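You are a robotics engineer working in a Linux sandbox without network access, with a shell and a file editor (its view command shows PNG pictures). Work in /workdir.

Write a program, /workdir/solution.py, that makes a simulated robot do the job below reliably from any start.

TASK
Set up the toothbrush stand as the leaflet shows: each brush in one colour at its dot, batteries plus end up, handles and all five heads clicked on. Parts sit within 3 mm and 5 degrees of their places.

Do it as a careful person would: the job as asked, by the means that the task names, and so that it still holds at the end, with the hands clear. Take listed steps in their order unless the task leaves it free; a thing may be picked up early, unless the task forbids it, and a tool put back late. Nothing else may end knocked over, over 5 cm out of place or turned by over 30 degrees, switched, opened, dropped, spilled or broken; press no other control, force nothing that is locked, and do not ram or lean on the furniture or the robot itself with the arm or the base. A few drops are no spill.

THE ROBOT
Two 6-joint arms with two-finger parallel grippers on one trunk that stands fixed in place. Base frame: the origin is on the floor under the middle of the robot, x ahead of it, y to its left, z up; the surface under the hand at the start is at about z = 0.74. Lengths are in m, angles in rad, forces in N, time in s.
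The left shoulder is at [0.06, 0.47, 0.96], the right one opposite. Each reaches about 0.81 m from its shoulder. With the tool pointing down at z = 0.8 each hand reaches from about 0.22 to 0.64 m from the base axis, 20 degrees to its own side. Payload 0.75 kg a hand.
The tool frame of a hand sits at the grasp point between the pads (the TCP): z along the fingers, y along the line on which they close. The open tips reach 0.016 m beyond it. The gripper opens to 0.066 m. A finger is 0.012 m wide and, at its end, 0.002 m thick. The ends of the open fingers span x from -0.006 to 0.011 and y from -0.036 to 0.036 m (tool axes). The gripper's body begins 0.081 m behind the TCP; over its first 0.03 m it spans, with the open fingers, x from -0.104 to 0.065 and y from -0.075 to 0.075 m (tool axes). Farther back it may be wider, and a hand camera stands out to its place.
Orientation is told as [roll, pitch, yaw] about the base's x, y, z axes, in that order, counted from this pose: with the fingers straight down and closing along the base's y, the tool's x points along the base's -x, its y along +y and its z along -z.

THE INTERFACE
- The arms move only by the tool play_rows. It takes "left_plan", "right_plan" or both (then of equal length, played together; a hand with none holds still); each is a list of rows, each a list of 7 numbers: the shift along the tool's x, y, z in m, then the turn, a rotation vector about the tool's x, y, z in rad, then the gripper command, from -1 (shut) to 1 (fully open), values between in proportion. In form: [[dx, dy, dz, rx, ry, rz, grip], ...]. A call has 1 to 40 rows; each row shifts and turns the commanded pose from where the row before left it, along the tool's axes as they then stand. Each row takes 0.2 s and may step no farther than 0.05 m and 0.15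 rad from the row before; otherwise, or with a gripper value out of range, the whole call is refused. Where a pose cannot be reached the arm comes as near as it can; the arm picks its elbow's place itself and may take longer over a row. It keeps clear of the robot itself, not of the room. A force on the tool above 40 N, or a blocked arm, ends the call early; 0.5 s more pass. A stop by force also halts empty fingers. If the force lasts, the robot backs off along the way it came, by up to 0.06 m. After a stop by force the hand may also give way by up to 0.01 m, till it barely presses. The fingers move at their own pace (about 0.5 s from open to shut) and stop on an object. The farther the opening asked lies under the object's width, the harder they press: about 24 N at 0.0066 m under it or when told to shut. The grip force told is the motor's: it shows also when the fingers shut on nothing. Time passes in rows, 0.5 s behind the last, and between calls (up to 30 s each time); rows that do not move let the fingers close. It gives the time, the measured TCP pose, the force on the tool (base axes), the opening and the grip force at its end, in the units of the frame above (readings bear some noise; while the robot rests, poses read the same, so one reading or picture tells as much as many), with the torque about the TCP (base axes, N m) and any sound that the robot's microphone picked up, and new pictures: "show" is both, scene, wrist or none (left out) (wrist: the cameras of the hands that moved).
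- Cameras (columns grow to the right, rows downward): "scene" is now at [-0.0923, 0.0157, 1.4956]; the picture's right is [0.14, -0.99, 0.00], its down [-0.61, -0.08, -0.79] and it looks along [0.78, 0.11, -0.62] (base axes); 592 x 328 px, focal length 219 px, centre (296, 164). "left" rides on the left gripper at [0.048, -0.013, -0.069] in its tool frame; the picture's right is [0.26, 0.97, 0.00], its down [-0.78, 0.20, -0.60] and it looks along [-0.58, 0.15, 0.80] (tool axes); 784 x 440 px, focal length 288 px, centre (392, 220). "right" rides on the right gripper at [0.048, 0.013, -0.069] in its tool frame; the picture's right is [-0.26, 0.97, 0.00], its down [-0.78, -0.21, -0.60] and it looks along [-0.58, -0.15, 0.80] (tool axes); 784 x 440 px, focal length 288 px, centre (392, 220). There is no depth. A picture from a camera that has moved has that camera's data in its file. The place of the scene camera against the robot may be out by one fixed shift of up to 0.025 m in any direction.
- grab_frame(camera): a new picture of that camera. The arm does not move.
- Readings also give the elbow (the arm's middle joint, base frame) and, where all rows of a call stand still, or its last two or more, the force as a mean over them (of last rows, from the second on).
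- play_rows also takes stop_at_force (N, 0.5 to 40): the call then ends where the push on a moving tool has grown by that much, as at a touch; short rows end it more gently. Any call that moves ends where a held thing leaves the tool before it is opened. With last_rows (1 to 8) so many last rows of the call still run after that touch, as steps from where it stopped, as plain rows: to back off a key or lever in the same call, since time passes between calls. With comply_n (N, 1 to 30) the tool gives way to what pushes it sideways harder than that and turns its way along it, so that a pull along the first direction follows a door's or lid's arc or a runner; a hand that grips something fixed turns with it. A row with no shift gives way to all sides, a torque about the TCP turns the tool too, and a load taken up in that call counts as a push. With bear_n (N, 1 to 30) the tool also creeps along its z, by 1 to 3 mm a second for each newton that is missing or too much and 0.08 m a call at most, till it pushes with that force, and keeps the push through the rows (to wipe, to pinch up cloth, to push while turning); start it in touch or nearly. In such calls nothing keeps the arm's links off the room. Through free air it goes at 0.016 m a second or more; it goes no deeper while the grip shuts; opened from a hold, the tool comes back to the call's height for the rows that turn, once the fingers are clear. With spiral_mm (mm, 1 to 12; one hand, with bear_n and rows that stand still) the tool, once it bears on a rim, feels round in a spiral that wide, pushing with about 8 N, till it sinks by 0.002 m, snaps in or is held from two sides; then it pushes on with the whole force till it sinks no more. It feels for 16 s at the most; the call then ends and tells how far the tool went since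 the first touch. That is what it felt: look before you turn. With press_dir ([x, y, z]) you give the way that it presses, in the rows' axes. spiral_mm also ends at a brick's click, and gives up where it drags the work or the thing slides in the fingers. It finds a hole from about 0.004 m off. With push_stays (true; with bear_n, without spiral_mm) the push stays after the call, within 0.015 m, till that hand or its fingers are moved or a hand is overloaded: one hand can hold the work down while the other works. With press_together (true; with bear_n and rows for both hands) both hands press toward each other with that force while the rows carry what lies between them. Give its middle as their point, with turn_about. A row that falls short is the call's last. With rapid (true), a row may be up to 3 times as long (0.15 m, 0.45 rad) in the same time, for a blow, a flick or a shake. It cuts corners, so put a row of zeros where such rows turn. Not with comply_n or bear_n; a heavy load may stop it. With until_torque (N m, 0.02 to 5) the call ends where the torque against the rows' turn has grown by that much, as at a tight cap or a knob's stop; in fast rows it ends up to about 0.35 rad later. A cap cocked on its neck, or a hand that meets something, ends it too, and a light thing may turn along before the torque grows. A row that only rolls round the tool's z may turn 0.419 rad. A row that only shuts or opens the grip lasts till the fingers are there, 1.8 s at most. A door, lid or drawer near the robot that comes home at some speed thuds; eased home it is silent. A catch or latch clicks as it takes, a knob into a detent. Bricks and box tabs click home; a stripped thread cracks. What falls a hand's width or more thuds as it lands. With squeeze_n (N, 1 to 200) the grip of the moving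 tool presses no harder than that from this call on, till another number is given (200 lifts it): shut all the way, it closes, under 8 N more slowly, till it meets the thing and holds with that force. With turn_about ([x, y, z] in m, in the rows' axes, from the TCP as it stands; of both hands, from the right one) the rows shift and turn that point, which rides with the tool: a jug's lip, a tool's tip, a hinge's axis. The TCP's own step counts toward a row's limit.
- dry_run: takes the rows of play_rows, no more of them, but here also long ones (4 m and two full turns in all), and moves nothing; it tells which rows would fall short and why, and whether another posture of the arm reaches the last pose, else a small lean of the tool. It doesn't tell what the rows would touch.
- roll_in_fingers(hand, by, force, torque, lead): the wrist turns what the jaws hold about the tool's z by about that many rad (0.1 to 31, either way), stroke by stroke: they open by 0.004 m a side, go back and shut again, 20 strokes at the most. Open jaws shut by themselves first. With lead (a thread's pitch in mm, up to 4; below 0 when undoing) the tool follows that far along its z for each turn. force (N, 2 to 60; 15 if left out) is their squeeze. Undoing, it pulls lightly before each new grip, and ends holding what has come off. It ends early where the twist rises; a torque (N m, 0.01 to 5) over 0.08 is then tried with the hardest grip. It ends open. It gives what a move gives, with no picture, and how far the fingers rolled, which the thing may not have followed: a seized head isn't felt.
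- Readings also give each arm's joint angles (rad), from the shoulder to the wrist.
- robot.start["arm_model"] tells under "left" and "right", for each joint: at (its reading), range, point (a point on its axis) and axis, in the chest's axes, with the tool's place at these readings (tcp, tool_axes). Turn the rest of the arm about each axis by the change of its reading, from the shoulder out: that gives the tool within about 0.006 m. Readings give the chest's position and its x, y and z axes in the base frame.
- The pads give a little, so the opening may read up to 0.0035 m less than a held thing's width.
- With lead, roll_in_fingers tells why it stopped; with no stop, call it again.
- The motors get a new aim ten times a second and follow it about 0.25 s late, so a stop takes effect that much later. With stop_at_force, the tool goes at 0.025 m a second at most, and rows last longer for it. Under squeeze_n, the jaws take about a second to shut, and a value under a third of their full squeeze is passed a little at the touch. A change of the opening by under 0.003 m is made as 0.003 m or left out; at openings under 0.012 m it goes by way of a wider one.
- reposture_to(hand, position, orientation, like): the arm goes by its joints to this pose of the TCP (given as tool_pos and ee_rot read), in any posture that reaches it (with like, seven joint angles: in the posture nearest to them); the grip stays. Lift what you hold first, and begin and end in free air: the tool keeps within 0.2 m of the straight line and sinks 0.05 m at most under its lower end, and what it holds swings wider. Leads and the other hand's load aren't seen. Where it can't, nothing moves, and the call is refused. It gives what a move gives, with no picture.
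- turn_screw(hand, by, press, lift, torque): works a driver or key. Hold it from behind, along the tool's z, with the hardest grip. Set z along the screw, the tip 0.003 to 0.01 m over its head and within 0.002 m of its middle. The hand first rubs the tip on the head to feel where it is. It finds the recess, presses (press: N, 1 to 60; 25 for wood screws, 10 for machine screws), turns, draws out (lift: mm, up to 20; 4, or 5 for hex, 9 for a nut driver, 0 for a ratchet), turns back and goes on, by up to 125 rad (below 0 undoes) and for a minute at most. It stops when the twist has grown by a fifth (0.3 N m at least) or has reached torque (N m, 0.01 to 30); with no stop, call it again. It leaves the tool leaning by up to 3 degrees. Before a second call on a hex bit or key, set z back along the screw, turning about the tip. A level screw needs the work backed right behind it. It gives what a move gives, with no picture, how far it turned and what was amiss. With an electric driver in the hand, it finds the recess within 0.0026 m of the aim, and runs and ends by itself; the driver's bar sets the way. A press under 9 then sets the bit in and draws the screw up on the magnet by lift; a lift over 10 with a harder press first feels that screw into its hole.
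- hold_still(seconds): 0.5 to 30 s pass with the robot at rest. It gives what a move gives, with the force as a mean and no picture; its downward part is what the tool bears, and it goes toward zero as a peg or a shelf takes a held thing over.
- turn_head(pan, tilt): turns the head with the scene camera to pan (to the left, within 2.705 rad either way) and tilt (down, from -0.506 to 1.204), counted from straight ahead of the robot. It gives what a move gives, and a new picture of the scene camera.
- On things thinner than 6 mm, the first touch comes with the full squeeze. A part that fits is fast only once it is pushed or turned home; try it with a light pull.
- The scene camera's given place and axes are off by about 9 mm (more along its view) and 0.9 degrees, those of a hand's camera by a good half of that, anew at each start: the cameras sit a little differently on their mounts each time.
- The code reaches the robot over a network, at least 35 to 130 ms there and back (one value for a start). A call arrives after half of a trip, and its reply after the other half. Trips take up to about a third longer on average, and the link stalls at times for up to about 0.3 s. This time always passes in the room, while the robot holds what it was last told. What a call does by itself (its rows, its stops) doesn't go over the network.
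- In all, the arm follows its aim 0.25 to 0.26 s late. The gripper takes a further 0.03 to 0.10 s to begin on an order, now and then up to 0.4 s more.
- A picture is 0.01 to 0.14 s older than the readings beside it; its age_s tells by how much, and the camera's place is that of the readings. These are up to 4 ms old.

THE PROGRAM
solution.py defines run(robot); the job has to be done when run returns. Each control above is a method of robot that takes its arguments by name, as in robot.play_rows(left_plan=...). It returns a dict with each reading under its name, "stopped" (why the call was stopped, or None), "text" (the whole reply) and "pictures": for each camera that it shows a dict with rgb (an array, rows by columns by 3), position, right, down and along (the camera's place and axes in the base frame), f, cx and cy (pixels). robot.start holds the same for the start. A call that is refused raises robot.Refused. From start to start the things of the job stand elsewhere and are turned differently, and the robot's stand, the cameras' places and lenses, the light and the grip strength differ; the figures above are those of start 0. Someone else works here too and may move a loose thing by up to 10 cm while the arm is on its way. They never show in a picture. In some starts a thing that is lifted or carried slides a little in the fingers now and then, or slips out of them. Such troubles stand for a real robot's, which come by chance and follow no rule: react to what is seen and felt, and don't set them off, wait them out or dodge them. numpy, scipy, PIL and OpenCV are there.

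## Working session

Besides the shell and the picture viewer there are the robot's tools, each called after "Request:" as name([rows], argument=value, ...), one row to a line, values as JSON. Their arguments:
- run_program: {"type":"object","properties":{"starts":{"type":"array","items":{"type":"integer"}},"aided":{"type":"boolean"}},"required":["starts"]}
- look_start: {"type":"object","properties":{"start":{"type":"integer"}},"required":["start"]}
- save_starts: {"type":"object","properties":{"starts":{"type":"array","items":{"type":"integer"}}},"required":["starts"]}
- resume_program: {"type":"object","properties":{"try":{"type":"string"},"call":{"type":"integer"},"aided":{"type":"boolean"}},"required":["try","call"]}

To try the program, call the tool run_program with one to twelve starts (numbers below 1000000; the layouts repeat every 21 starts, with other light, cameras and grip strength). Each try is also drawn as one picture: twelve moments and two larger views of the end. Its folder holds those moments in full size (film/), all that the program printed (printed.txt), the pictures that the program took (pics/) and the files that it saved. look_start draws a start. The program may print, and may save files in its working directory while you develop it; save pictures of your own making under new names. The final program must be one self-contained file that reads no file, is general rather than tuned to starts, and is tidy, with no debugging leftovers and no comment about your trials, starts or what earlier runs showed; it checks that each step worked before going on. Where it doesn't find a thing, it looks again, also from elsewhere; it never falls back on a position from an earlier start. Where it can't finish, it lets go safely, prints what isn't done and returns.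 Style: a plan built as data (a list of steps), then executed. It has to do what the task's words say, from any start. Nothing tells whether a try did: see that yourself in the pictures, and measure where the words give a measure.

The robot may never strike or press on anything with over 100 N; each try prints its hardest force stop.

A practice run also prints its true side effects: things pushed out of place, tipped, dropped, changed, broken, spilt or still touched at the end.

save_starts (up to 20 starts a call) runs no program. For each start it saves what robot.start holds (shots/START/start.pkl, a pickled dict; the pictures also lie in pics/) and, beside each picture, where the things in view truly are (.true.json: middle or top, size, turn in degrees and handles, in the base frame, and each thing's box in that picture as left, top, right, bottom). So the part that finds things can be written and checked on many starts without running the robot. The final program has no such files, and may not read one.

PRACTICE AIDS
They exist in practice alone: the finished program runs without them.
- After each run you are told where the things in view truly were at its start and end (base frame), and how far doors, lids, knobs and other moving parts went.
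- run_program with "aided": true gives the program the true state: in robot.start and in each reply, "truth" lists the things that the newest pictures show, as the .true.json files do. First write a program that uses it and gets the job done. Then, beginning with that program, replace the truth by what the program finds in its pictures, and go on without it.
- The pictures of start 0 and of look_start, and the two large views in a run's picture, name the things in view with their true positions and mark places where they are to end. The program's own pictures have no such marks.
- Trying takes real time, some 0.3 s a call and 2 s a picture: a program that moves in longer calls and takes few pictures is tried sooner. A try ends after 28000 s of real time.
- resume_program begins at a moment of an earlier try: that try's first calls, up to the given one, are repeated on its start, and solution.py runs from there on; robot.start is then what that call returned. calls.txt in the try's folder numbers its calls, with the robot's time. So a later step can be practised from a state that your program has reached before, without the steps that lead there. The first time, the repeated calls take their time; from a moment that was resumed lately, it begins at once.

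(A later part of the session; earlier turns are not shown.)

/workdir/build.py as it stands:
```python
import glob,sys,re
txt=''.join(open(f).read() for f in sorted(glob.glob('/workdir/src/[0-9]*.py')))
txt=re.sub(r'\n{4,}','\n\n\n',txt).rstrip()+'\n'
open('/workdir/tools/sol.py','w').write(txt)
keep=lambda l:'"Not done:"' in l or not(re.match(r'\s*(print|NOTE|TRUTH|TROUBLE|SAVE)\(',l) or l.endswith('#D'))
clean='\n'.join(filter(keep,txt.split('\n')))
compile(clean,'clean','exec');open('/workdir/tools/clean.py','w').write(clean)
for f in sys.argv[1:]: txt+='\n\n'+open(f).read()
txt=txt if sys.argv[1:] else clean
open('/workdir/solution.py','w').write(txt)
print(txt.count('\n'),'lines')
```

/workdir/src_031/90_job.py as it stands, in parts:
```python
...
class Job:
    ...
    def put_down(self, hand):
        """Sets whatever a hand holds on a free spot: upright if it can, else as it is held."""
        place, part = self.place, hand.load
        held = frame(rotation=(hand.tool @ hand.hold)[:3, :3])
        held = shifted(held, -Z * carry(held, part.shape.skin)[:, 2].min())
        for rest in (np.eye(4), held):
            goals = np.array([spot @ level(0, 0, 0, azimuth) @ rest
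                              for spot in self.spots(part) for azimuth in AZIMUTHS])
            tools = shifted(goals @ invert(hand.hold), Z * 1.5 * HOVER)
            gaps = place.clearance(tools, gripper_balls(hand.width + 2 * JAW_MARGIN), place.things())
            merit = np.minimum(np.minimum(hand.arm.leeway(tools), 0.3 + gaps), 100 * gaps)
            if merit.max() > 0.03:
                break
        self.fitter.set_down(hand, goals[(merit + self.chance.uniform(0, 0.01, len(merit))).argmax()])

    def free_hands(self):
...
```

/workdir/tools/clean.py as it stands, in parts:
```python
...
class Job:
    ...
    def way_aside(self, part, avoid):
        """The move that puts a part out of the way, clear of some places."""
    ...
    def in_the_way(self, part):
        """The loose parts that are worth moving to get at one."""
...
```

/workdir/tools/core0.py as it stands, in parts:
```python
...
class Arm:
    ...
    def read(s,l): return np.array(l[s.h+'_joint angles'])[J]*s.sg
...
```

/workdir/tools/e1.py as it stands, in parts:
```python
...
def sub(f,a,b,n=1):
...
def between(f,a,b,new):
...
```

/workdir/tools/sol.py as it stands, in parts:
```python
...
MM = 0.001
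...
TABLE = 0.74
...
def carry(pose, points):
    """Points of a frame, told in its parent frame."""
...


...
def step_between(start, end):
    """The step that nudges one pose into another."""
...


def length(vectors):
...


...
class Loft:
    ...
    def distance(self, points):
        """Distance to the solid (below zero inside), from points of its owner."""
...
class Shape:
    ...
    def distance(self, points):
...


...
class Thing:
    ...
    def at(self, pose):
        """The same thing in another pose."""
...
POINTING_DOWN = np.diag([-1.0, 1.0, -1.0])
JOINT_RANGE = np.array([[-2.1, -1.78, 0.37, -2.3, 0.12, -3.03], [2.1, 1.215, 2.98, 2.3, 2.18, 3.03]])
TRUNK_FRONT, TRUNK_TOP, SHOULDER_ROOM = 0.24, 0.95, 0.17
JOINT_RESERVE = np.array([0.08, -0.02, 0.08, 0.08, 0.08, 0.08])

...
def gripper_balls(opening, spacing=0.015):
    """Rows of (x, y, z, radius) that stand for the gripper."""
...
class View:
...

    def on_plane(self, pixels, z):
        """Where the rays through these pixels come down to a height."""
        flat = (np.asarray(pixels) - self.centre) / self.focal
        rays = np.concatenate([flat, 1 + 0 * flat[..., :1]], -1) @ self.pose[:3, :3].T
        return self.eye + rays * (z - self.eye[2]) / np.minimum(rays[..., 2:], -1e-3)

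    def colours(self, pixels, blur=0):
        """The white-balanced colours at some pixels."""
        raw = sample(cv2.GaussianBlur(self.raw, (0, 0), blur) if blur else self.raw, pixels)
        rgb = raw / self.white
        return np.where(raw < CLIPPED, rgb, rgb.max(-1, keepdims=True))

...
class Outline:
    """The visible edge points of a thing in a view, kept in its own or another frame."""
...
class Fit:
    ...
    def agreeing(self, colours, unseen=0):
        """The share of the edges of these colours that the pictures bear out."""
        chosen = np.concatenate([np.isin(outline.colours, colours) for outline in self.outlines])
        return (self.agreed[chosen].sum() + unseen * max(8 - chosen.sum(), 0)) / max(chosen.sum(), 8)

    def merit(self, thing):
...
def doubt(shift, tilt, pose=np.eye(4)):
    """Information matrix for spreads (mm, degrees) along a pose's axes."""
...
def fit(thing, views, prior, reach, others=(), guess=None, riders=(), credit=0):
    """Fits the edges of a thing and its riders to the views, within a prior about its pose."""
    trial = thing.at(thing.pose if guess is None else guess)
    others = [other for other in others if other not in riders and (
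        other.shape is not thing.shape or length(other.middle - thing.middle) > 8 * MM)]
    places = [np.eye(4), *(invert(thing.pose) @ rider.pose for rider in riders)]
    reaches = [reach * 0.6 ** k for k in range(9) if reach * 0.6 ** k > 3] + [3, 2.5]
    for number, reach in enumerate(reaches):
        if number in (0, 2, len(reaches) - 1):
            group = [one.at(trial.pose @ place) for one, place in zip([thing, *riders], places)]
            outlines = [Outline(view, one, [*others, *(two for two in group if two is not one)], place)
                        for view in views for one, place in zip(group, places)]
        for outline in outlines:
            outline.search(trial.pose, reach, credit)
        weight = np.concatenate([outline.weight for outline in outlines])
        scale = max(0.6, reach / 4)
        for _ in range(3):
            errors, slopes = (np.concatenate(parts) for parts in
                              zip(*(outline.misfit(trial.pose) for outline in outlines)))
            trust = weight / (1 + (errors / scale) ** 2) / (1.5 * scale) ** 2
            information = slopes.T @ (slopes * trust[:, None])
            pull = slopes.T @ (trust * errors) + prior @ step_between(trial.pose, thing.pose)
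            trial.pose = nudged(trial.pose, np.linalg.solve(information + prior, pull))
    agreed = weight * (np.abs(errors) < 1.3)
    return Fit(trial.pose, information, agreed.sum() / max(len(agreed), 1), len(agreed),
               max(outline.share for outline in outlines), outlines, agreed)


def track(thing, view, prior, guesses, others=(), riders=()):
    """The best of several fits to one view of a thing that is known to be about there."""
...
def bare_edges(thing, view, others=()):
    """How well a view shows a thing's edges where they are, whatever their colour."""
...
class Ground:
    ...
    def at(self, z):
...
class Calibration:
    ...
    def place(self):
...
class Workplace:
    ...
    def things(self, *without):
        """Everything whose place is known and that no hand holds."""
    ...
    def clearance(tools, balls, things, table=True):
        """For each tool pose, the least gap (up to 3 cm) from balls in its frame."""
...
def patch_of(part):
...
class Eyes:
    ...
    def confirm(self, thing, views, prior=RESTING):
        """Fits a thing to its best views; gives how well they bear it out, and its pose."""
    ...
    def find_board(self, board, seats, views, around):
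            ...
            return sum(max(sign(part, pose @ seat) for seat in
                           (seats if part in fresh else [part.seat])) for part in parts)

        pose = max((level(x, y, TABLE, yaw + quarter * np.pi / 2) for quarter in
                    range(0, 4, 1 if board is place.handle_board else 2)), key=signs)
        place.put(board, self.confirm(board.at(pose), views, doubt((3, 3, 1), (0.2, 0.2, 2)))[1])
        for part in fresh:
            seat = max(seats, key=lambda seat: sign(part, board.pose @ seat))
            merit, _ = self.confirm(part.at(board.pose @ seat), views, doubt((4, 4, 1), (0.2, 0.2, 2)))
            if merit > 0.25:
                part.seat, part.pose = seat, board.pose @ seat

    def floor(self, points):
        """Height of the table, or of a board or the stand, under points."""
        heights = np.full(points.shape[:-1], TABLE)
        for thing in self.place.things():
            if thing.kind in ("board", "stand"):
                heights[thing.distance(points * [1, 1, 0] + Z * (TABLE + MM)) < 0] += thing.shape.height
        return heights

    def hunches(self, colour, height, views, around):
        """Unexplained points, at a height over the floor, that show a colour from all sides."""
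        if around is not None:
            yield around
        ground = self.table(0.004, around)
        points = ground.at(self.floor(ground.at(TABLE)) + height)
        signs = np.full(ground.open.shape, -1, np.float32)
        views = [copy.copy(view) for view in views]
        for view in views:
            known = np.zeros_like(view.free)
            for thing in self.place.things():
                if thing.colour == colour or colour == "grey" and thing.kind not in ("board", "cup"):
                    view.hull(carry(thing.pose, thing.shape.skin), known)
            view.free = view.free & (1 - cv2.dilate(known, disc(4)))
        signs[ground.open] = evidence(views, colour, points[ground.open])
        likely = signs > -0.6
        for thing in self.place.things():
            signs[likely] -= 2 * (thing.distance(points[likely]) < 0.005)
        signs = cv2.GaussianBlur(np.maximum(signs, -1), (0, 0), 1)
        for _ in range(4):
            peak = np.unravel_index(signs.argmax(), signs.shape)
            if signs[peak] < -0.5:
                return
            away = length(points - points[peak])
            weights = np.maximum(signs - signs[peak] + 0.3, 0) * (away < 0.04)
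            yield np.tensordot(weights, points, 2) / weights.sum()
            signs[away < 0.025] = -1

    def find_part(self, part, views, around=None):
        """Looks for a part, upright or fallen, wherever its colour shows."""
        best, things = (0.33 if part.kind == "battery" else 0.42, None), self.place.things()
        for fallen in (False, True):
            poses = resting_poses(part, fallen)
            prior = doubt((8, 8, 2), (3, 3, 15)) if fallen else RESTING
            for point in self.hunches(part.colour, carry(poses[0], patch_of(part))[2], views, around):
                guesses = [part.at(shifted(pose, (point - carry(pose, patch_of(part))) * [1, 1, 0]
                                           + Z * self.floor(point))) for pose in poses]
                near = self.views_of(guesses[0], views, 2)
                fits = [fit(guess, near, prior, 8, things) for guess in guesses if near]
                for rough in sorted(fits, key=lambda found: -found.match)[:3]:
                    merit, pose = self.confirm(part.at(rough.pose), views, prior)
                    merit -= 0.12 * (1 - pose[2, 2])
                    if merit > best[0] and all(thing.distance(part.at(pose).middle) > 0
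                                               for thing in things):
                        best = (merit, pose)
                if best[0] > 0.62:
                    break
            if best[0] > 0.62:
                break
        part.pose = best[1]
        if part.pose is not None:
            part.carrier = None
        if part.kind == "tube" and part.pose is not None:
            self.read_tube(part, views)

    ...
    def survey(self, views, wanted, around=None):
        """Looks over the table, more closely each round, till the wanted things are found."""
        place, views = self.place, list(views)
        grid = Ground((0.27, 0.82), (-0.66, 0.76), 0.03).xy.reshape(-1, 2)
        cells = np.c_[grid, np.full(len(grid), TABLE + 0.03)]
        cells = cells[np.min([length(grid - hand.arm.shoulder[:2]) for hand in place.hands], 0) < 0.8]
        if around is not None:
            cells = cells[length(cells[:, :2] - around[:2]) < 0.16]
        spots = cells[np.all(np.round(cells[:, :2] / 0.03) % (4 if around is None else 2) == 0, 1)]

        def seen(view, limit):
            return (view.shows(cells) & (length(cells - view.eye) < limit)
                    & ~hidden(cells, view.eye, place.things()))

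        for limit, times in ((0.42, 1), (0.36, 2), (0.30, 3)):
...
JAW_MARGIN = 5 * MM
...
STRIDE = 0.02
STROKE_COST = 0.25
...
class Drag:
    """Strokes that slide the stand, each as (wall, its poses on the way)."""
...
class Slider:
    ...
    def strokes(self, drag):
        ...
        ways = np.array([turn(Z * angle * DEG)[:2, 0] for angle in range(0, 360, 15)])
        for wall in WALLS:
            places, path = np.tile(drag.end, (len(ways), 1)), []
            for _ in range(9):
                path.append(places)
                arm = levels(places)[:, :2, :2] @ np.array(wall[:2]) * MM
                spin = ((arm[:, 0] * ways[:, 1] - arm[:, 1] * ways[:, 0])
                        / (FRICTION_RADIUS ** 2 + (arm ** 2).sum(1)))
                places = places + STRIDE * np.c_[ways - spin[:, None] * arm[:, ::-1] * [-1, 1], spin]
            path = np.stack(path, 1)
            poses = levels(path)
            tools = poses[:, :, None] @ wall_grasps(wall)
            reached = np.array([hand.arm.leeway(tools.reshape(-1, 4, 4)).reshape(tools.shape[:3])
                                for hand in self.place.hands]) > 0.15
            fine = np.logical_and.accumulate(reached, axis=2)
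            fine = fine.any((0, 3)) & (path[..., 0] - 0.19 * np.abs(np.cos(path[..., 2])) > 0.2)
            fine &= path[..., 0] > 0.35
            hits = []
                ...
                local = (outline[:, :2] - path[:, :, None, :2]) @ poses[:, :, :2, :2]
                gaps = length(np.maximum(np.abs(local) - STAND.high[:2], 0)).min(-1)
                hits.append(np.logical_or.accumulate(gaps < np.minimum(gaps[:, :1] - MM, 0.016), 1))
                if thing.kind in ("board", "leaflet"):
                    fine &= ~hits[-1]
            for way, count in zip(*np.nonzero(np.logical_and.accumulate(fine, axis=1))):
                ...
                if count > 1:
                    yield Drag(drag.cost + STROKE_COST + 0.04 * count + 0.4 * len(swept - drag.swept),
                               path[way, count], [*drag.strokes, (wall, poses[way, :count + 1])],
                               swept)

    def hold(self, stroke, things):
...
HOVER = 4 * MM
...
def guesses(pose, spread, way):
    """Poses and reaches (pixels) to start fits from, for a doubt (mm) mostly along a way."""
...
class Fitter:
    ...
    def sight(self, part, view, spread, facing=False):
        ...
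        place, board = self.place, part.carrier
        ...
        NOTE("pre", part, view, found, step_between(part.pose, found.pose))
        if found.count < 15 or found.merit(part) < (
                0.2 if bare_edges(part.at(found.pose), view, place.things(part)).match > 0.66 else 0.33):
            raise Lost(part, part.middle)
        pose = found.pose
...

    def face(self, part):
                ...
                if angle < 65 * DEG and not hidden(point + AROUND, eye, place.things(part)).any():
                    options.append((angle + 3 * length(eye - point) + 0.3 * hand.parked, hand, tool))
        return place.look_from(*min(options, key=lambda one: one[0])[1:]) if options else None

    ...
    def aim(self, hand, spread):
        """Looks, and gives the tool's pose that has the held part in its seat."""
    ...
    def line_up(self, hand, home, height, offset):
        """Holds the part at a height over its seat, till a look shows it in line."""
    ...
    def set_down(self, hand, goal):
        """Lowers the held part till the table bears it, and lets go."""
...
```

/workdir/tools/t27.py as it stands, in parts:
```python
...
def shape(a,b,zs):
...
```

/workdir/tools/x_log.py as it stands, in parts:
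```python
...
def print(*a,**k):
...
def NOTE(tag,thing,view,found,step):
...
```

```bash
cd /workdir && f(){ awk "/^MARK $2 /,/^MARK $(($2+1)) /" runs/031_start$1/trace.txt | sed 's/  \[[0-9]*\]\(held\|stand\|seated\|side\|base\).*//' | grep -v '^$' | cut -c1-150; }; f 77 8 | head -120
```

```text
MARK 8 657
STEP handle green green handle [('left', 3.0, 40, 24)] call 657 t1292 cpu110
  [660]board handle board m0.59/0.64 n214 [-1.   0.9  0.1] [0.4 0.6 1.1]
  [660]pre green handle m0.59/0.61 n168 [ 0.2 -0.1  0.2] [ 0.1  0.2 -0. ]
  [664]pre green handle m0.46/0.48 n243 [-0.   0.9  0.7] [ 0.3  0.  -0. ]
 at [-1.8   1.87 -0.47]
  [666]pre green handle m0.50/0.55 n248 [-1.   0.9  0.7] [ 0.7  0.7 -0. ]
 at [ 0.59 -1.01 -0.34]
 grip [ 1.  -0.5  1.5 -0.2 -4.  -0.6] 23.5 33.2
 lift [0.7, -0.3, -4.0] [ 0.5  -0.77 -1.61]
 DETOUR 11 8.0
 miss [  0.46  -1.49 -27.51] [-0.2  0.1  0. ]
 miss [  1.22   0.2  -24.9 ] [-0.4 -0.4 -0.2]
 miss [ -0.78  -1.34 -27.16] [0.3 0.4 0.2]
 miss [  0.63   0.6  -27.27] [-0.2 -0.2  0.1]
   21:17.2(-2) [-1.1 -0. ]   16:17.9(2) [0.5 0.3]   12:14.8(1) [0.8 0.3]
 miss [ -1.68   0.4  -13.92] [ 0.1  0.4 -0.1]
   7:12.7(3) [ 1.2 -1.1]
 miss [ -1.27   0.42 -13.46] [-0. -0.  0.]
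 ENTRY handle [-1.3  0.4] 5.5
   0N:13.8(-0) [ 1.  -1.3] -0.1    2N:13.3(2) [-0.2 -0.1] -0.3    4N:13.2(2) [-0.2  0.5] -0.5    6N:12.8(10) [ 0.  -0.2] -1.0    8N:12.7(13) [ 1.  -0.
 miss [ -1.5   -0.17 -19.82] [-0.8  1.   1.1]
 miss [ -1.62  -0.03 -20.25] [-0.7  1.1  1.1]
 miss [  0.51   0.54 -27.12] [0.1 0.1 0.1]
 miss [ -0.18   1.3  -27.19] [-0.1  0.   0.1]
 miss [ -0.59  -1.15 -24.28] [-0.4  0.1 -0.2]
 miss [  0.23   0.93 -29.11] [-0.  -0.1 -0. ]
   22:25.5(1) [ 0.6 -1.8]   17:18.0(2) [ 0.8 -0.8]   12:14.1(5) [ 2.7 -0.6]   12:13.9(5) [ 2.3 -0.1]
 miss [ -3.65  -0.34 -13.61] [-0.1  1.1  0.4]
   8:14.0(0) [1.3 0.1]
 miss [ -1.41   0.66 -14.3 ] [ 0.8  0.5 -0.6]
 ENTRY handle [-1.4  0.7] 6.2
AGAIN
 miss [  0.39   0.01 -16.98] [ 0.5 -0.4 -1.3]
 miss [ -0.37   0.67 -24.68] [-0.2 -0.1  0.1]
 miss [  1.14  -0.49 -28.69] [-0.2 -0.5 -0.2]
 miss [ -0.6    0.28 -25.53] [0.3 0.5 0.2]
   21:24.4(-1) [ 0.1 -0.4]   16:16.1(1) [-0.3  0. ]   12:13.9(1) [0.  1.1]
 miss [ -0.02  -1.79 -14.05] [ 0.1  0.1 -0.2]
   8:14.3(2) [ 2.  -0.4]
 miss [ -2.52   1.42 -14.54] [ 0.5  0.4 -0.2]
 ENTRY handle [-2.5  1.4] 6.5
AGAIN
 miss [ -3.27   1.78 -18.7 ] [-0.1  0.1 -0.2]
 miss [  0.29   0.37 -30.85] [0.4 0.1 0.2]
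   22:29.7(1) [ 1.8 -0.8]AGAIN
 miss [ -1.82   1.39 -30.96] [ 0.7  0.6 -0.1]
 miss [  0.4    0.18 -27.77] [ 0.  -0.3  0.1]
 miss [ -0.17   0.31 -28.67] [ 0.   0.  -0.1]
 miss [  1.04   0.08 -28.65] [-0.   0.2  0. ]
   21:24.7(1) [ 1.3 -0.7]   16:17.2(2) [0.7 0.4]   12:14.1(3) [1.  0.6]
 miss [ -1.02  -1.43 -14.26] [0.2 0.7 0. ]
   8:14.9(3) [ 1.6 -2.5]
 miss [ -1.92   2.9  -14.89] [0.7 0.6 0.2]
 ENTRY handle [-1.9  2.9] 6.8
AGAIN
 miss [ -1.37   2.89 -19.35] [ 0.2 -0.1  0.1]
 miss [ -2.04   0.97 -30.57] [ 0.8  1.  -0.1]
  [792]slip green handle m0.52/0.65 n223 [-0.8  0.8 -0.9] [ 1.9  2.1 -0. ]
   edges [(np.float64(0.61), 224), (np.float64(0.74), 223)]
 miss [  0.03   1.09 -28.47] [0.2 0.1 0.1]
   21:22.5(1) [0.8 0.4]   16:17.5(1) [0.5 0.5]   12:13.7(2) [1.7 1.1]
 miss [ -2.72  -1.05 -13.1 ] [-0.6 -0.1  0.1]
   7:14.0(0) [ 2.8 -0.2]
 miss [ -3.76   1.05 -13.81] [-0.1  0.3  0.1]
 ENTRY handle [-3.8  1.1] 5.8
AGAIN
 miss [ -2.71  -0.02 -18.38] [-0.5 -0.1  0. ]
 miss [ -1.26  -0.65 -26.93] [ 0.2 -0.  -0. ]
   21:25.0(1) [ 1.4 -0.1]   16:18.0(0) [1.  0.2]   12:14.6(2) [1.1 0.1]
 miss [ -1.95  -0.42 -14.44] [ 0.2  0.  -0. ]
   8:14.5(2) [ 2.  -0.8]
 miss [ -3.26   0.74 -14.66] [0.5 0.4 0. ]
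 ENTRY handle [-3.3  0.7] 6.6
AGAIN
 miss [ -3.15   0.08 -22.79] [ 0.4  0.4 -0.2]
 miss [ -0.12   1.82 -29.38] [0.2 0.2 0.1]
 miss [  1.32   0.81 -27.2 ] [0.6 0.3 0.2]
   21:27.8(0) [ 0.2 -0.7]AGAIN
 miss [  0.01   2.6  -30.09] [ 0.2 -0.2  0.3]
TROUBLE Trouble('the green handle did not go in') 829
 DETOUR 13 8.0
   6:7.3(1) [1.3 0.8]   4:4.9(1) [0.7 0.7]   2:2.1(1) [-0.2  0.5]   -0:1.1(6) [-0.3  0.3]   -2:1.0(7) [-0.2  0.5]   -4:0.9(9) [0.  0.6]
  [850]pre green handle m0.69/0.71 n149 [ 1.  -0.6 -1.5] [ 0.2  0.1 -0.5]
STEP handle green green handle [('left', 1.9, 54, 24)] call 851 t1732 cpu127
  [854]pre green handle m0.66/0.69 n172 [-1.   0.2  0.4] [0.4 0.4 0. ]
  [858]pre green handle m0.52/0.57 n239 [-0.7  1.4  0.2] [1.1 0.7 0. ]
 at [ 0.22 -0.54  0.05]
 grip [ 0.  -0.1 -0.2 -0.9 -1.   1.1] 23.5 33.6
 lift [4.5, 0.8, -4.8] [ 1.09 -0.29 -2.77]
 miss [  2.15   0.16 -30.73] [-0.  -0.2 -0.1]
 miss [  1.13  -1.89 -22.6 ] [-0.3 -0.4 -0.1]
 miss [ -0.99  -0.26 -25.8 ] [-0.1 -0.5 -0.1]
 miss [  1.65  -0.06 -27.07] [ 0.2  0.1 -0. ]
 miss [ -0.66   0.64 -28.42] [0.2 0.2 0. ]
   21:20.9(1) [1. 0.]   16:18.4(2) [1.4 0.3]   12:10.6(2) [1.  1.2]
 miss [ -1.04  -1.15 -10.55] [ 0.   0.  -0.2]
   8:7.4(1) [0.8 1.4]   4:6.4(2) [1.1 1. ]   3:2.1(1) [0.7 1.5]
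 miss [-1.56 -1.96 -1.26] [-0.5 -0.3 -0.3]
 ENTRY handle [-1.6 -2. ] -6.7
   2N:0.2(4) [ 1.1 -0.4] 0.2    2N:-0.2(7) [ 1.1 -1.3] -0.3    4N:-0.5(9) [ 0.2 -0.7] -0.6    6N:-0.5(12) [-0.  -0.7] -0.4    8N:-0.9(14) [ 0.3 -1. ] 
 miss [-1.53 -0.15  0.25] [-0.6 -0.5  0.4]
 sits green handle 0.54 0.63 [2.09 0.02 0.44]
 SKEW green handle 0.3 0.64
MARK 9 907
```

```bash
cd /workdir && f(){ awk "/^MARK $2 /,/^MARK $(($2+1)) /" runs/031_start$1/trace.txt | sed 's/  \[[0-9]*\]\(held\|stand\|seated\|side\|base\).*//' | grep -v '^$' | cut -c1-190; }; f 73 18 | head -110; grep -n "NOT HOME\|DOUBT\|AGAIN" src/*.py
```

```text
MARK 18 996
  [998]pre tube m0.77/0.78 n125 [-1.2 -1.2  2.8] [-0.1 -0.1 -0.4]
 inks [0.045, np.float32(0.006780021)]
STEP tube tube tube [('right', 0.9, 32, 26)] call 999 t1894 cpu183
  [1002]pre tube m0.78/0.82 n160 [ 2.4 -0.1 -2.3] [ 0.3 -0.2 -0. ]
  [1006]pre tube m0.85/0.90 n203 [-4.1 -3.3  4.3] [-0.4  0.8 -0. ]
 at [ 2.16  1.38 -6.43]
  [1008]pre tube m0.86/0.87 n197 [-1.1 -0.8  2.1] [-0.3  0.6 -0. ]
 at [-0.7  -0.42 -4.5 ]
  [1010]pre tube m0.87/0.87 n199 [-1.1 -0.6  0.3] [-0.4  0.8 -0. ]
 at [-1.25 -0.54 -1.5 ]
 grip [-1.2 -1.1  0.7 -2.7 -0.6  5.2] 24.8 15.8
 lift [2.2, 1.3, -2.6] [-0.98 -0.86 -0.43]
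 miss [  0.85   1.36 -22.76] [ 1.5 -0.   0.3]
 spotter [-25.79 176.33  90.8 ] 0.94
 miss [  1.8    1.1  -19.66] [0.3 0.6 0.3]
 miss [ -1.26  -1.3  -16.38] [-0.5  0.2 -0. ]
 miss [ -0.56  -0.59 -15.77] [-0.2  0.4  0.1]
   11:9.0(1) [-2.4 -0.9]   7:5.8(1) [-2.1 -0.5]   6:4.3(1) [-2.4 -0.7]
 miss [ 2.67  1.37 -6.16] [ 0.9 -0.6  0. ]
 ENTRY tube [2.7 1.4] -4.6
   0N:3.2(1) [-0.9 -0.9] 0.3    0N:2.8(5) [-0.4 -0.3] -0.0    2N:2.3(6) [-0.   1.2] 0.1    4N:1.7(8) [0.1 2.2] -0.0    4N:1.6(9) [0.1 2.3] -0.0 
 miss [ 0.57  0.12 -3.95] [ 4.9 -1.  -0.3]
NOT HOME
   0N:4.1(1) [1.2 0.4] 0.0    2N:4.0(7) [ 1.4 -0.1] -0.3    4N:3.5(8) [1.3 1. ] -0.3    6N:3.2(12) [1.4 1.5] -0.1    8N:3.2(15) [1.8 1.6] -0.3    12N:2.9(18) [1.8 1.4] -0.7 
 miss [-1.11 -1.04 -6.22] [ 3.3 -0.5  0.3]
NOT HOME
   0N:6.2(1) [0.7 0.9] 0.3    2N:6.1(6) [0.7 0.7] 0.2    4N:5.9(8) [0.8 0.8] 0.1    6N:5.5(10) [1.  1.2] -0.0    8N:5.0(14) [1.1 1.7] -0.2    12N:4.9(18) [0.9 1.5] -0.5    16N:3.4(20) [0.7 1
 miss [ 0.33  1.39 -5.05] [ 3.8 -1.   0.2]
NOT HOME
AGAIN
 miss [  1.31   0.47 -11.44] [ 4.2 -1.1 -0.2]
 miss [  0.44  -0.19 -15.72] [-0.6 -0.  -0.1]
   12:11.6(1) [-1.4 -0.1]   8:9.4(2) [1.  1.2]   6:8.1(1) [1.4 1.5]
 miss [-1.91 -2.1  -9.38] [ 0.1  0.5 -0.3]
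 ENTRY tube [-1.9 -2.1] -1.6
AGAIN
 miss [  0.94  -0.37 -10.07] [ 1.6 -0.5 -0.7]
 miss [ -0.11  -0.78 -12.12] [-0.1  0.2 -0.2]
 miss [ -0.95  -1.21 -12.32] [-3.5  1.5  0.3]
 miss [  0.28   1.04 -14.47] [ 0.1 -0.7 -0.3]
   11:12.2(2) [0.9 1.4]   7:9.6(3) [0.8 1.4]   6:9.5(5) [0.9 1.3]
 miss [-0.65 -1.3  -9.03] [ 2.3 -0.1 -0.2]
 ENTRY tube [-0.7 -1.3] -1.4
   0N:8.7(2) [2.  0.2] -0.0    2N:4.4(2) [-0.7 -0.2] 0.2    0N:1.3(2) [-0.4 -0.4] -0.2    4N:-1.3(6) [0.3 1.3] -0.3    4N:-1.6(10) [0.4 1.8] -0.1 
  [1103]slip tube m0.50/0.52 n182 [-3.1 -3.4 -0.4] [-3.7  5.3  0.8]
   edges [(np.float64(0.85), 105), (np.float64(0.58), 44), (np.float64(0.51), 139), (np.float64(0.71), 42)]
 miss [-3.62 -7.98 -0.58] [-7.9  3.6  0.6]
AGAIN
 miss [ -2.49  -3.55 -18.39] [-8.   3.9  0.6]
  [1111]slip tube m0.59/0.60 n260 [-2.4 -4.1 -1.5] [-8.4  6.1  0.6]
   edges [(np.float64(0.76), 126), (np.float64(0.6), 56), (np.float64(0.64), 182), (np.float64(0.84), 78)]
 miss [  0.14   0.21 -15.06] [-0.2  0.1  0.3]
   11:11.5(4) [-0.7  0.3]   7:10.3(5) [-0.2  2.1]   6:9.4(4) [-0.2  2.8]
 miss [  0.04  -2.48 -11.11] [-1.   1.4 -0.1]
 ENTRY tube [ 0.  -2.5] -0.1
AGAIN
  [1120]slip tube m0.56/0.57 n249 [-2.7 -5.5 -2.1] [-12.2   7.2   0.5]
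   edges [(np.float64(0.77), 124), (np.float64(0.6), 53), (np.float64(0.65), 182), (np.float64(0.8), 67)]
 miss [  0.76  -3.23 -11.53] [-0.5  1.1 -0.5]
  [1123]slip tube m0.56/0.57 n263 [-2.8 -5.7 -1.8] [-12.1   7.3   0.6]
   edges [(np.float64(0.73), 125), (np.float64(0.57), 60), (np.float64(0.6), 186), (np.float64(0.84), 77)]
 miss [  0.03   2.16 -14.56] [ 2.  -0.9 -0. ]
  [1128]slip tube m0.59/0.59 n267 [-2.8 -5.3 -2. ] [-11.9   7.3   0.6]
   edges [(np.float64(0.72), 124), (np.float64(0.54), 55), (np.float64(0.64), 186), (np.float64(0.84), 81)]
 miss [  0.22   0.84 -15.98] [-0.7  1.1 -0. ]
   12:12.4(2) [-0.9  0.4]   8:10.9(2) [-0.   3.1]   6:10.5(4) [0.2 3.5]
  [1133]slip tube m0.56/0.57 n242 [-3.  -5.5 -2.1] [-12.2   7.5   0.8]
   edges [(np.float64(0.85), 111), (np.float64(0.48), 39), (np.float64(0.66), 176), (np.float64(0.79), 66)]
 miss [ -0.49  -4.26 -10.22] [-0.8  0.1 -0.1]
 ENTRY tube [-0.5 -4.3] -0.9
AGAIN
  [1137]slip tube m0.55/0.55 n263 [-2.8 -5.6 -2.1] [-12.8   7.6   0.8]
   edges [(np.float64(0.72), 124), (np.float64(0.56), 59), (np.float64(0.61), 187), (np.float64(0.71), 76)]
 miss [  0.16  -3.75 -13.56] [ 0.4 -0.4 -0.3]
  [1143]slip tube m0.58/0.58 n261 [-2.9 -5.4 -2.4] [-13.2   7.8   0.8]
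   edges [(np.float64(0.72), 123), (np.float64(0.51), 52), (np.float64(0.66), 187), (np.float64(0.81), 74)]
 miss [  0.86   0.08 -14.97] [-0.8  0.8 -0.1]
  [1146]slip tube m0.56/0.55 n275 [-2.8 -5.5 -2.2] [-13.2   7.7   0.8]
   edges [(np.float64(0.72), 124), (np.float64(0.56), 56), (np.float64(0.63), 187), (np.float64(0.75), 87)]
 miss [ -0.32  -1.27 -15.72] [ 0.9 -0.6 -0.1]
   11:11.2(4) [0.2 1.3]   7:11.0(5) [0.5 1.9]   6:10.9(4) [0.5 2. ]
  [1151]slip tube m0.55/0.56 n237 [-2.3 -7.4 -2.4] [-17.4   6.    1.1]
   edges [(np.float64(0.77), 122), (np.float64(0.58), 53), (np.float64(0.66), 166), (np.float64(0.67), 67)]
SLIPPED
 miss [ 1.3   3.77 -8.95] [15.6 -5.4 -1.2]
 ENTRY tube [1.3 3.8] 0.7
AGAIN
  [1155]slip tube m0.52/0.56 n292 [-0.4 -2.2  6.1] [-0.8  0.4 -0. ]
   edges [(np.float64(0.86), 192), (np.float64(0.62), 86), (np.float64(0.73), 198), (np.float64(0.46), 96)]
 miss [ 4.3   4.88 -8.94] [22.5 -7.6 -1.9]
 miss [  2.54  -0.32 -14.82] [-0.9 -0.6 -0.1]
 miss [  1.33  -0.31 -14.81] [-0.3 -0.2  0.1]
   11:10.5(2) [-0.5 -0. ]   7:6.7(2) [-0.3  0.3]   6:6.7(2) [-0.2  0.4]
 miss [ 1.1   0.27 -7.68] [ 0.5  0.2 -0.2]
 ENTRY tube [1.1 0.3] -3.2
   0N:7.3(4) [ 0.4 -0.5] 0.1    2N:3.2(1) [ 0.5 -1.3] -0.2    0N:1.3(2) [ 0.4 -0.9] -0.1    4N:0.1(7) [0.5 0.4] -0.1    4N:-0.3(9) [0.6 1. ] -0.0 
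 miss [-0.63  0.7  -0.48] [ 2.6  0.1 -0.1]
 sits tube 0.81 0.83 [-0.66 -2.67 -0.74]
 SKEW tube -3.0 0.6
TWIST
  [1187]pre tube m0.75/0.76 n135 [-0.  -0.7 -0.4] [ 0.2  0.4 -0. ]
  [1191]pre tube m0.94/0.96 n168 [-2.  -5.5  3.6] [-1.5  1.  -0. ]
 at [ 1.73  0.83 -4.97]
  [1193]pre tube m0.92/0.94 n175 [-0.8 -2.3  0.6] [-2.1  1.  -0. ]
 at [1.08 0.86 0.26]
 grip [-0.2 -0.8  1.   0.4  1.2 -2.9] 25.2 15.8
 SKEW tube -0.3 0.59
MARK 19 1202
src/80_work.py:430:            print("NOT HOME")
src/80_work.py:465:            print("AGAIN")
src/80_work.py:518:        print("DOUBT")
```

```bash
cd /workdir && cat tools/e1.py; grep -n "misses" src/*.py tools/*.py | head -20; grep -n "#D" src/*.py | cut -c1-140; sed -n '/def see_seated/,/def see_seat(/p;/def aim/,/def lower/p;/def enter/,/def drive_home/p' src/80_work.py
```

```text
import re
def sub(f,a,b,n=1):
    f='/workdir/src/'+f+('' if f.endswith('.py') else '.py')
    s=open(f).read();assert s.count(a)>=1,(f,a);assert n==0 or s.count(a)==n,(f,a,s.count(a));open(f,'w').write(s.replace(a,b))
def between(f,a,b,new):
    f='/workdir/src/'+f+'.py';s=open(f).read();i=s.index(a);j=s.index(b,i) if b else len(s);open(f,'w').write(s[:i]+new+s[j:])
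src/50_hand.py:298:        self.misses = []
src/50_hand.py:307:            self.misses.append(miss @ weight @ miss)
src/50_hand.py:308:            weight = weight / (1 + self.misses[-1] / 20)
tools/clean.py:1059:        self.misses = []
tools/clean.py:1068:            self.misses.append(miss @ weight @ miss)
tools/clean.py:1069:            weight = weight / (1 + self.misses[-1] / 20)
tools/sol.py:1059:        self.misses = []
tools/sol.py:1068:            self.misses.append(miss @ weight @ miss)
tools/sol.py:1069:            weight = weight / (1 + self.misses[-1] / 20)
tools/t3.py:12:    for (v,f),m in zip(F,w.calibration.misses):
tools/t4.py:4:    print(np.round(c.misses),c.errors*1e3,c.place[:2,3]*1e3,yaw_of(c.place)/DEG,t['centre'],t['yaw'],sep='\n')
tools/t7.py:6:    print(np.round(c.misses),c.errors*1e3,len(c.mounts),(c.place[:2,3]-t['centre'][:2])*1e3,yaw_of(c.place)/DEG-t['yaw'])
tools/x1.py:5:        print('seen',[v.found is not None for v in views]);print(w.calibration.errors*1e3,np.array(w.calibration.misses),w.calibration.places)
tools/x2.py:7:        print(ok,len(e.calibration.sightings),max(e.calibration.misses).round(),[p.name for p in e.missing()],sum(c[0]=='grab_frame' for c in robot.calls),round(_tm.time()-t0))
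src/65_eyes.py:312:        tube.inks = [side[0] for side in sides]  #D
src/78_slide.py:148:        self.cost = best[0]  #D
src/80_work.py:185:        before = hand.tool  #D
    def see_seated(self, view, part, spread, twist=0.1, more=()):
        """Fits a part on the stand, with its ring, in a view whose drift is known."""
        trial, others = part.at(view.hand.drift @ part.pose), self.around(view.hand, part)
        rings = [other for other in others if other.kind == "ring" and other.seated
                 and part.kind == "handle" and other.colour == part.colour]
        found = track(trial, view, doubt(spread, (0.7, 0.7, twist)),
                      guesses(trial.pose, max(spread), Z), [*others, *more], rings)
        NOTE("base", part, view, found, step_between(trial.pose, found.pose))
        return found

    def see_seat(self, view, spread, held):
    def aim(self, hand, spread):
        """Looks, and gives the tool's pose that has the held part in its seat."""
        view = hand.look()
        found = self.see_load(hand, view, spread)
        target = self.see_seat(view, spread, hand.load.at(view.tool @ hand.hold))
        if self.spotter:
            self.cross_check(hand, view, found, target, max(spread, 3))
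        held = hand.load.at(view.tool @ hand.hold)
        if held.kind in ROUND:
            target = target @ level(0, 0, 0, yaw_of(invert(target) @ held.pose))
        miss = step_between(held.pose, target)
        print(" miss", (miss[:3] / MM).round(2), (miss[3:] / DEG).round(1))
        return target @ invert(hand.hold)

    @staticmethod
    def lower(hand, home, height, stride):
    def enter(self, hand, home, step, offset):
        """Takes the lined-up part gently into the mouth of its fit.

        Gives the tool's home as last seen, and whether the part went in.
        """
        depth, entry = step.depth * MM, step.entry * MM
        if depth > entry:
            if not self.lower(hand, shifted(home, offset), entry + HOVER,
                              max(0.005, (depth - entry) / 4)):
                return home, False
            home = self.aim(hand, 1.5)
        hand.sounds, inside = "", entry - max(4 * MM, entry / 6)
        self.lower(hand, shifted(home, offset), inside - MM, 0.004)
        print()
        home = self.aim(hand, 1.5)
        miss = misplacement(hand, home)
        print(" ENTRY", step.kind, (miss[:2] / MM).round(1), round((height_over(hand, home) - entry) / MM, 1))
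        if height_over(hand, home) > inside + 1.5 * MM and length(miss[:2]) > 1.5 * MM:
            return home, False
        if height_over(hand, home) > inside:
            if not self.press(hand, home, inside, 0, 8 if step.clicks else 4):
                return home, False
        return home, length(miss[:2]) < 4 * MM

    def drive_home(self, hand, home, step):
```

```bash
cd /workdir && python - <<'E'
exec(open('/workdir/tools/e1.py').read())
import glob
def anyf(a,b):
    fs=[f for f in glob.glob('/workdir/src/[0-9]*.py') if a in open(f).read()]
    assert len(fs)==1,(a,fs)
    sub(fs[0].split('/')[-1],a,b)
between('40_vision','    def on_plane','    def colours','')
anyf("        self.misses = []\n","")
anyf("""            self.misses.append(miss @ weight @ miss)
            weight = weight / (1 + self.misses[-1] / 20)
""","""            weight = weight / (1 + miss @ weight @ miss / 20)
""")
anyf("""        miss = step_between(held.pose, target)
        print(" miss\"""","""        miss = step_between(held.pose, target)  #D
        print(" miss\"""")
anyf("""        found = track(trial, view, doubt(spread, (0.7, 0.7, twist)),
                      guesses(trial.pose, max(spread), Z), [*others, *more], rings)
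        NOTE("base", part, view, found, step_between(trial.pose, found.pose))
        return found
""","""        prior = doubt(spread, (0.7, 0.7, twist))
        starts = guesses(trial.pose, max(spread), Z)
        found = track(trial, view, prior, starts, [*others, *more], rings)  #D
        NOTE("base", part, view, found, step_between(trial.pose, found.pose))
        return found  #D
        return track(trial, view, prior, starts, [*others, *more], rings)
""")
anyf("""JOINT_RANGE = np.array([[-2.1, -1.78, 0.37, -2.3, 0.12, -3.03], [2.1, 1.215, 2.98, 2.3, 2.18, 3.03]])
""","""JOINT_RANGE = np.array([[-2.1, -1.78, 0.37, -2.3, 0.12, -3.03],
                        [2.1, 1.215, 2.98, 2.3, 2.18, 3.03]])
""")
anyf("""        return (self.agreed[chosen].sum() + unseen * max(8 - chosen.sum(), 0)) / max(chosen.sum(), 8)
""","""        lacking = max(8 - chosen.sum(), 0)
        return (self.agreed[chosen].sum() + unseen * lacking) / (chosen.sum() + lacking)
""")
anyf("""            outlines = [Outline(view, one, [*others, *(two for two in group if two is not one)], place)
""","""            outlines = [Outline(view, one, others + [two for two in group if two is not one], place)
""")
anyf("""            merit, _ = self.confirm(part.at(board.pose @ seat), views, doubt((4, 4, 1), (0.2, 0.2, 2)))
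            if merit > 0.25:
""","""            prior = doubt((4, 4, 1), (0.2, 0.2, 2))
            if self.confirm(part.at(board.pose @ seat), views, prior)[0] > 0.25:
""")
anyf("""                heights[thing.distance(points * [1, 1, 0] + Z * (TABLE + MM)) < 0] += thing.shape.height
""","""                covered = thing.distance(points * [1, 1, 0] + Z * (TABLE + MM)) < 0
                heights[covered] += thing.shape.height
""")
anyf("""                if thing.colour == colour or colour == "grey" and thing.kind not in ("board", "cup"):
""","""                if thing.colour == colour or (colour == "grey"
                                              and thing.kind not in ("board", "cup")):
""")
anyf("""            for point in self.hunches(part.colour, carry(poses[0], patch_of(part))[2], views, around):
""","""            height = carry(poses[0], patch_of(part))[2]
            for point in self.hunches(part.colour, height, views, around):
""")
anyf("""        cells = cells[np.min([length(grid - hand.arm.shoulder[:2]) for hand in place.hands], 0) < 0.8]
""","""        reach = np.min([length(grid - hand.arm.shoulder[:2]) for hand in place.hands], axis=0)
        cells = cells[reach < 0.8]
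""")
anyf("""                places = places + STRIDE * np.c_[ways - spin[:, None] * arm[:, ::-1] * [-1, 1], spin]
""","""                shift = ways - spin[:, None] * arm[:, ::-1] * [-1, 1]
                places = places + STRIDE * np.c_[shift, spin]
""")
anyf("""                    yield Drag(drag.cost + STROKE_COST + 0.04 * count + 0.4 * len(swept - drag.swept),
                               path[way, count], [*drag.strokes, (wall, poses[way, :count + 1])],
                               swept)
""","""                    cost = drag.cost + STROKE_COST + 0.04 * count + 0.4 * len(swept - drag.swept)
                    stroke = (wall, poses[way, :count + 1])
                    yield Drag(cost, path[way, count], [*drag.strokes, stroke], swept)
""")
anyf("""        if found.count < 15 or found.merit(part) < (
                0.2 if bare_edges(part.at(found.pose), view, place.things(part)).match > 0.66 else 0.33):
""","""        outlined = bare_edges(part.at(found.pose), view, place.things(part)).match > 0.66
        if found.count < 15 or found.merit(part) < (0.2 if outlined else 0.33):
""")
anyf("""                    options.append((angle + 3 * length(eye - point) + 0.3 * hand.parked, hand, tool))
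""","""                    cost = angle + 3 * length(eye - point) + 0.3 * hand.parked
                    options.append((cost, hand, tool))
""")
anyf("""            gaps = place.clearance(tools, gripper_balls(hand.width + 2 * JAW_MARGIN), place.things())
""","""            balls = gripper_balls(hand.width + 2 * JAW_MARGIN)
            gaps = place.clearance(tools, balls, place.things())
""")
anyf("""        self.fitter.set_down(hand, goals[(merit + self.chance.uniform(0, 0.01, len(merit))).argmax()])
""","""        merit += self.chance.uniform(0, 0.01, len(merit))
        self.fitter.set_down(hand, goals[merit.argmax()])
""")
anyf("""            home = self.aim(hand, 1.5)
        hand.sounds, inside""","""            home = self.aim(hand, 1.5)
            if step.kind == "hood":
                home = self.line_up(hand, home, entry + HOVER, offset)
        hand.sounds, inside""")
E
sed -n '/def choose/,/def put_down/p' src/90_job.py
```

```text
    def choose(self, parts, goal):
        """The part to move next and its moves: one of these parts, or one in their way."""
        for relay in (False, True):
            plans = [(part, Grasps(self.place, part).plan(goal, self.spots(part) if relay else []))
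                     for part in parts]
            part, moves = min(plans, key=lambda plan: sum(move.cost for move in plan[1]))
            if moves[0].cost < 4 and not relay:
                return part, moves
        if moves[0].cost > 4:
            for other in self.in_the_way(part):
                return other, [self.way_aside(other, [other.at(part.pose), other.at(other.pose)])]
        if sum(move.cost for move in moves) == np.inf:
            raise DeadEnd(f"no way to bring the {part.name} to its place")
        return part, moves

    def put_down(self, hand):
```

```bash
cd /workdir && python - <<'E'
exec(open('/workdir/tools/e1.py').read())
sub('90_job',"""        if moves[0].cost > 4:
            for other in self.in_the_way(part):
                return other, [self.way_aside(other, [other.at(part.pose), other.at(other.pose)])]
""","""        if moves[0].cost > 4 and (others := self.in_the_way(part)):
            other = others[0]
            return other, [self.way_aside(other, [other.at(part.pose), other.at(other.pose)])]
""")
E
grep -n "others = \[other for other in others if" -A2 src/40_vision.py; python build.py tools/x_log.py; awk 'length>100' tools/clean.py
```

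```text
237:    others = [other for other in others if other not in riders and (
238-        other.shape is not thing.shape or length(other.middle - thing.middle) > 8 * MM)]
239-    places = [np.eye(4), *(invert(thing.pose) @ rider.pose for rider in riders)]
2836 lines
```

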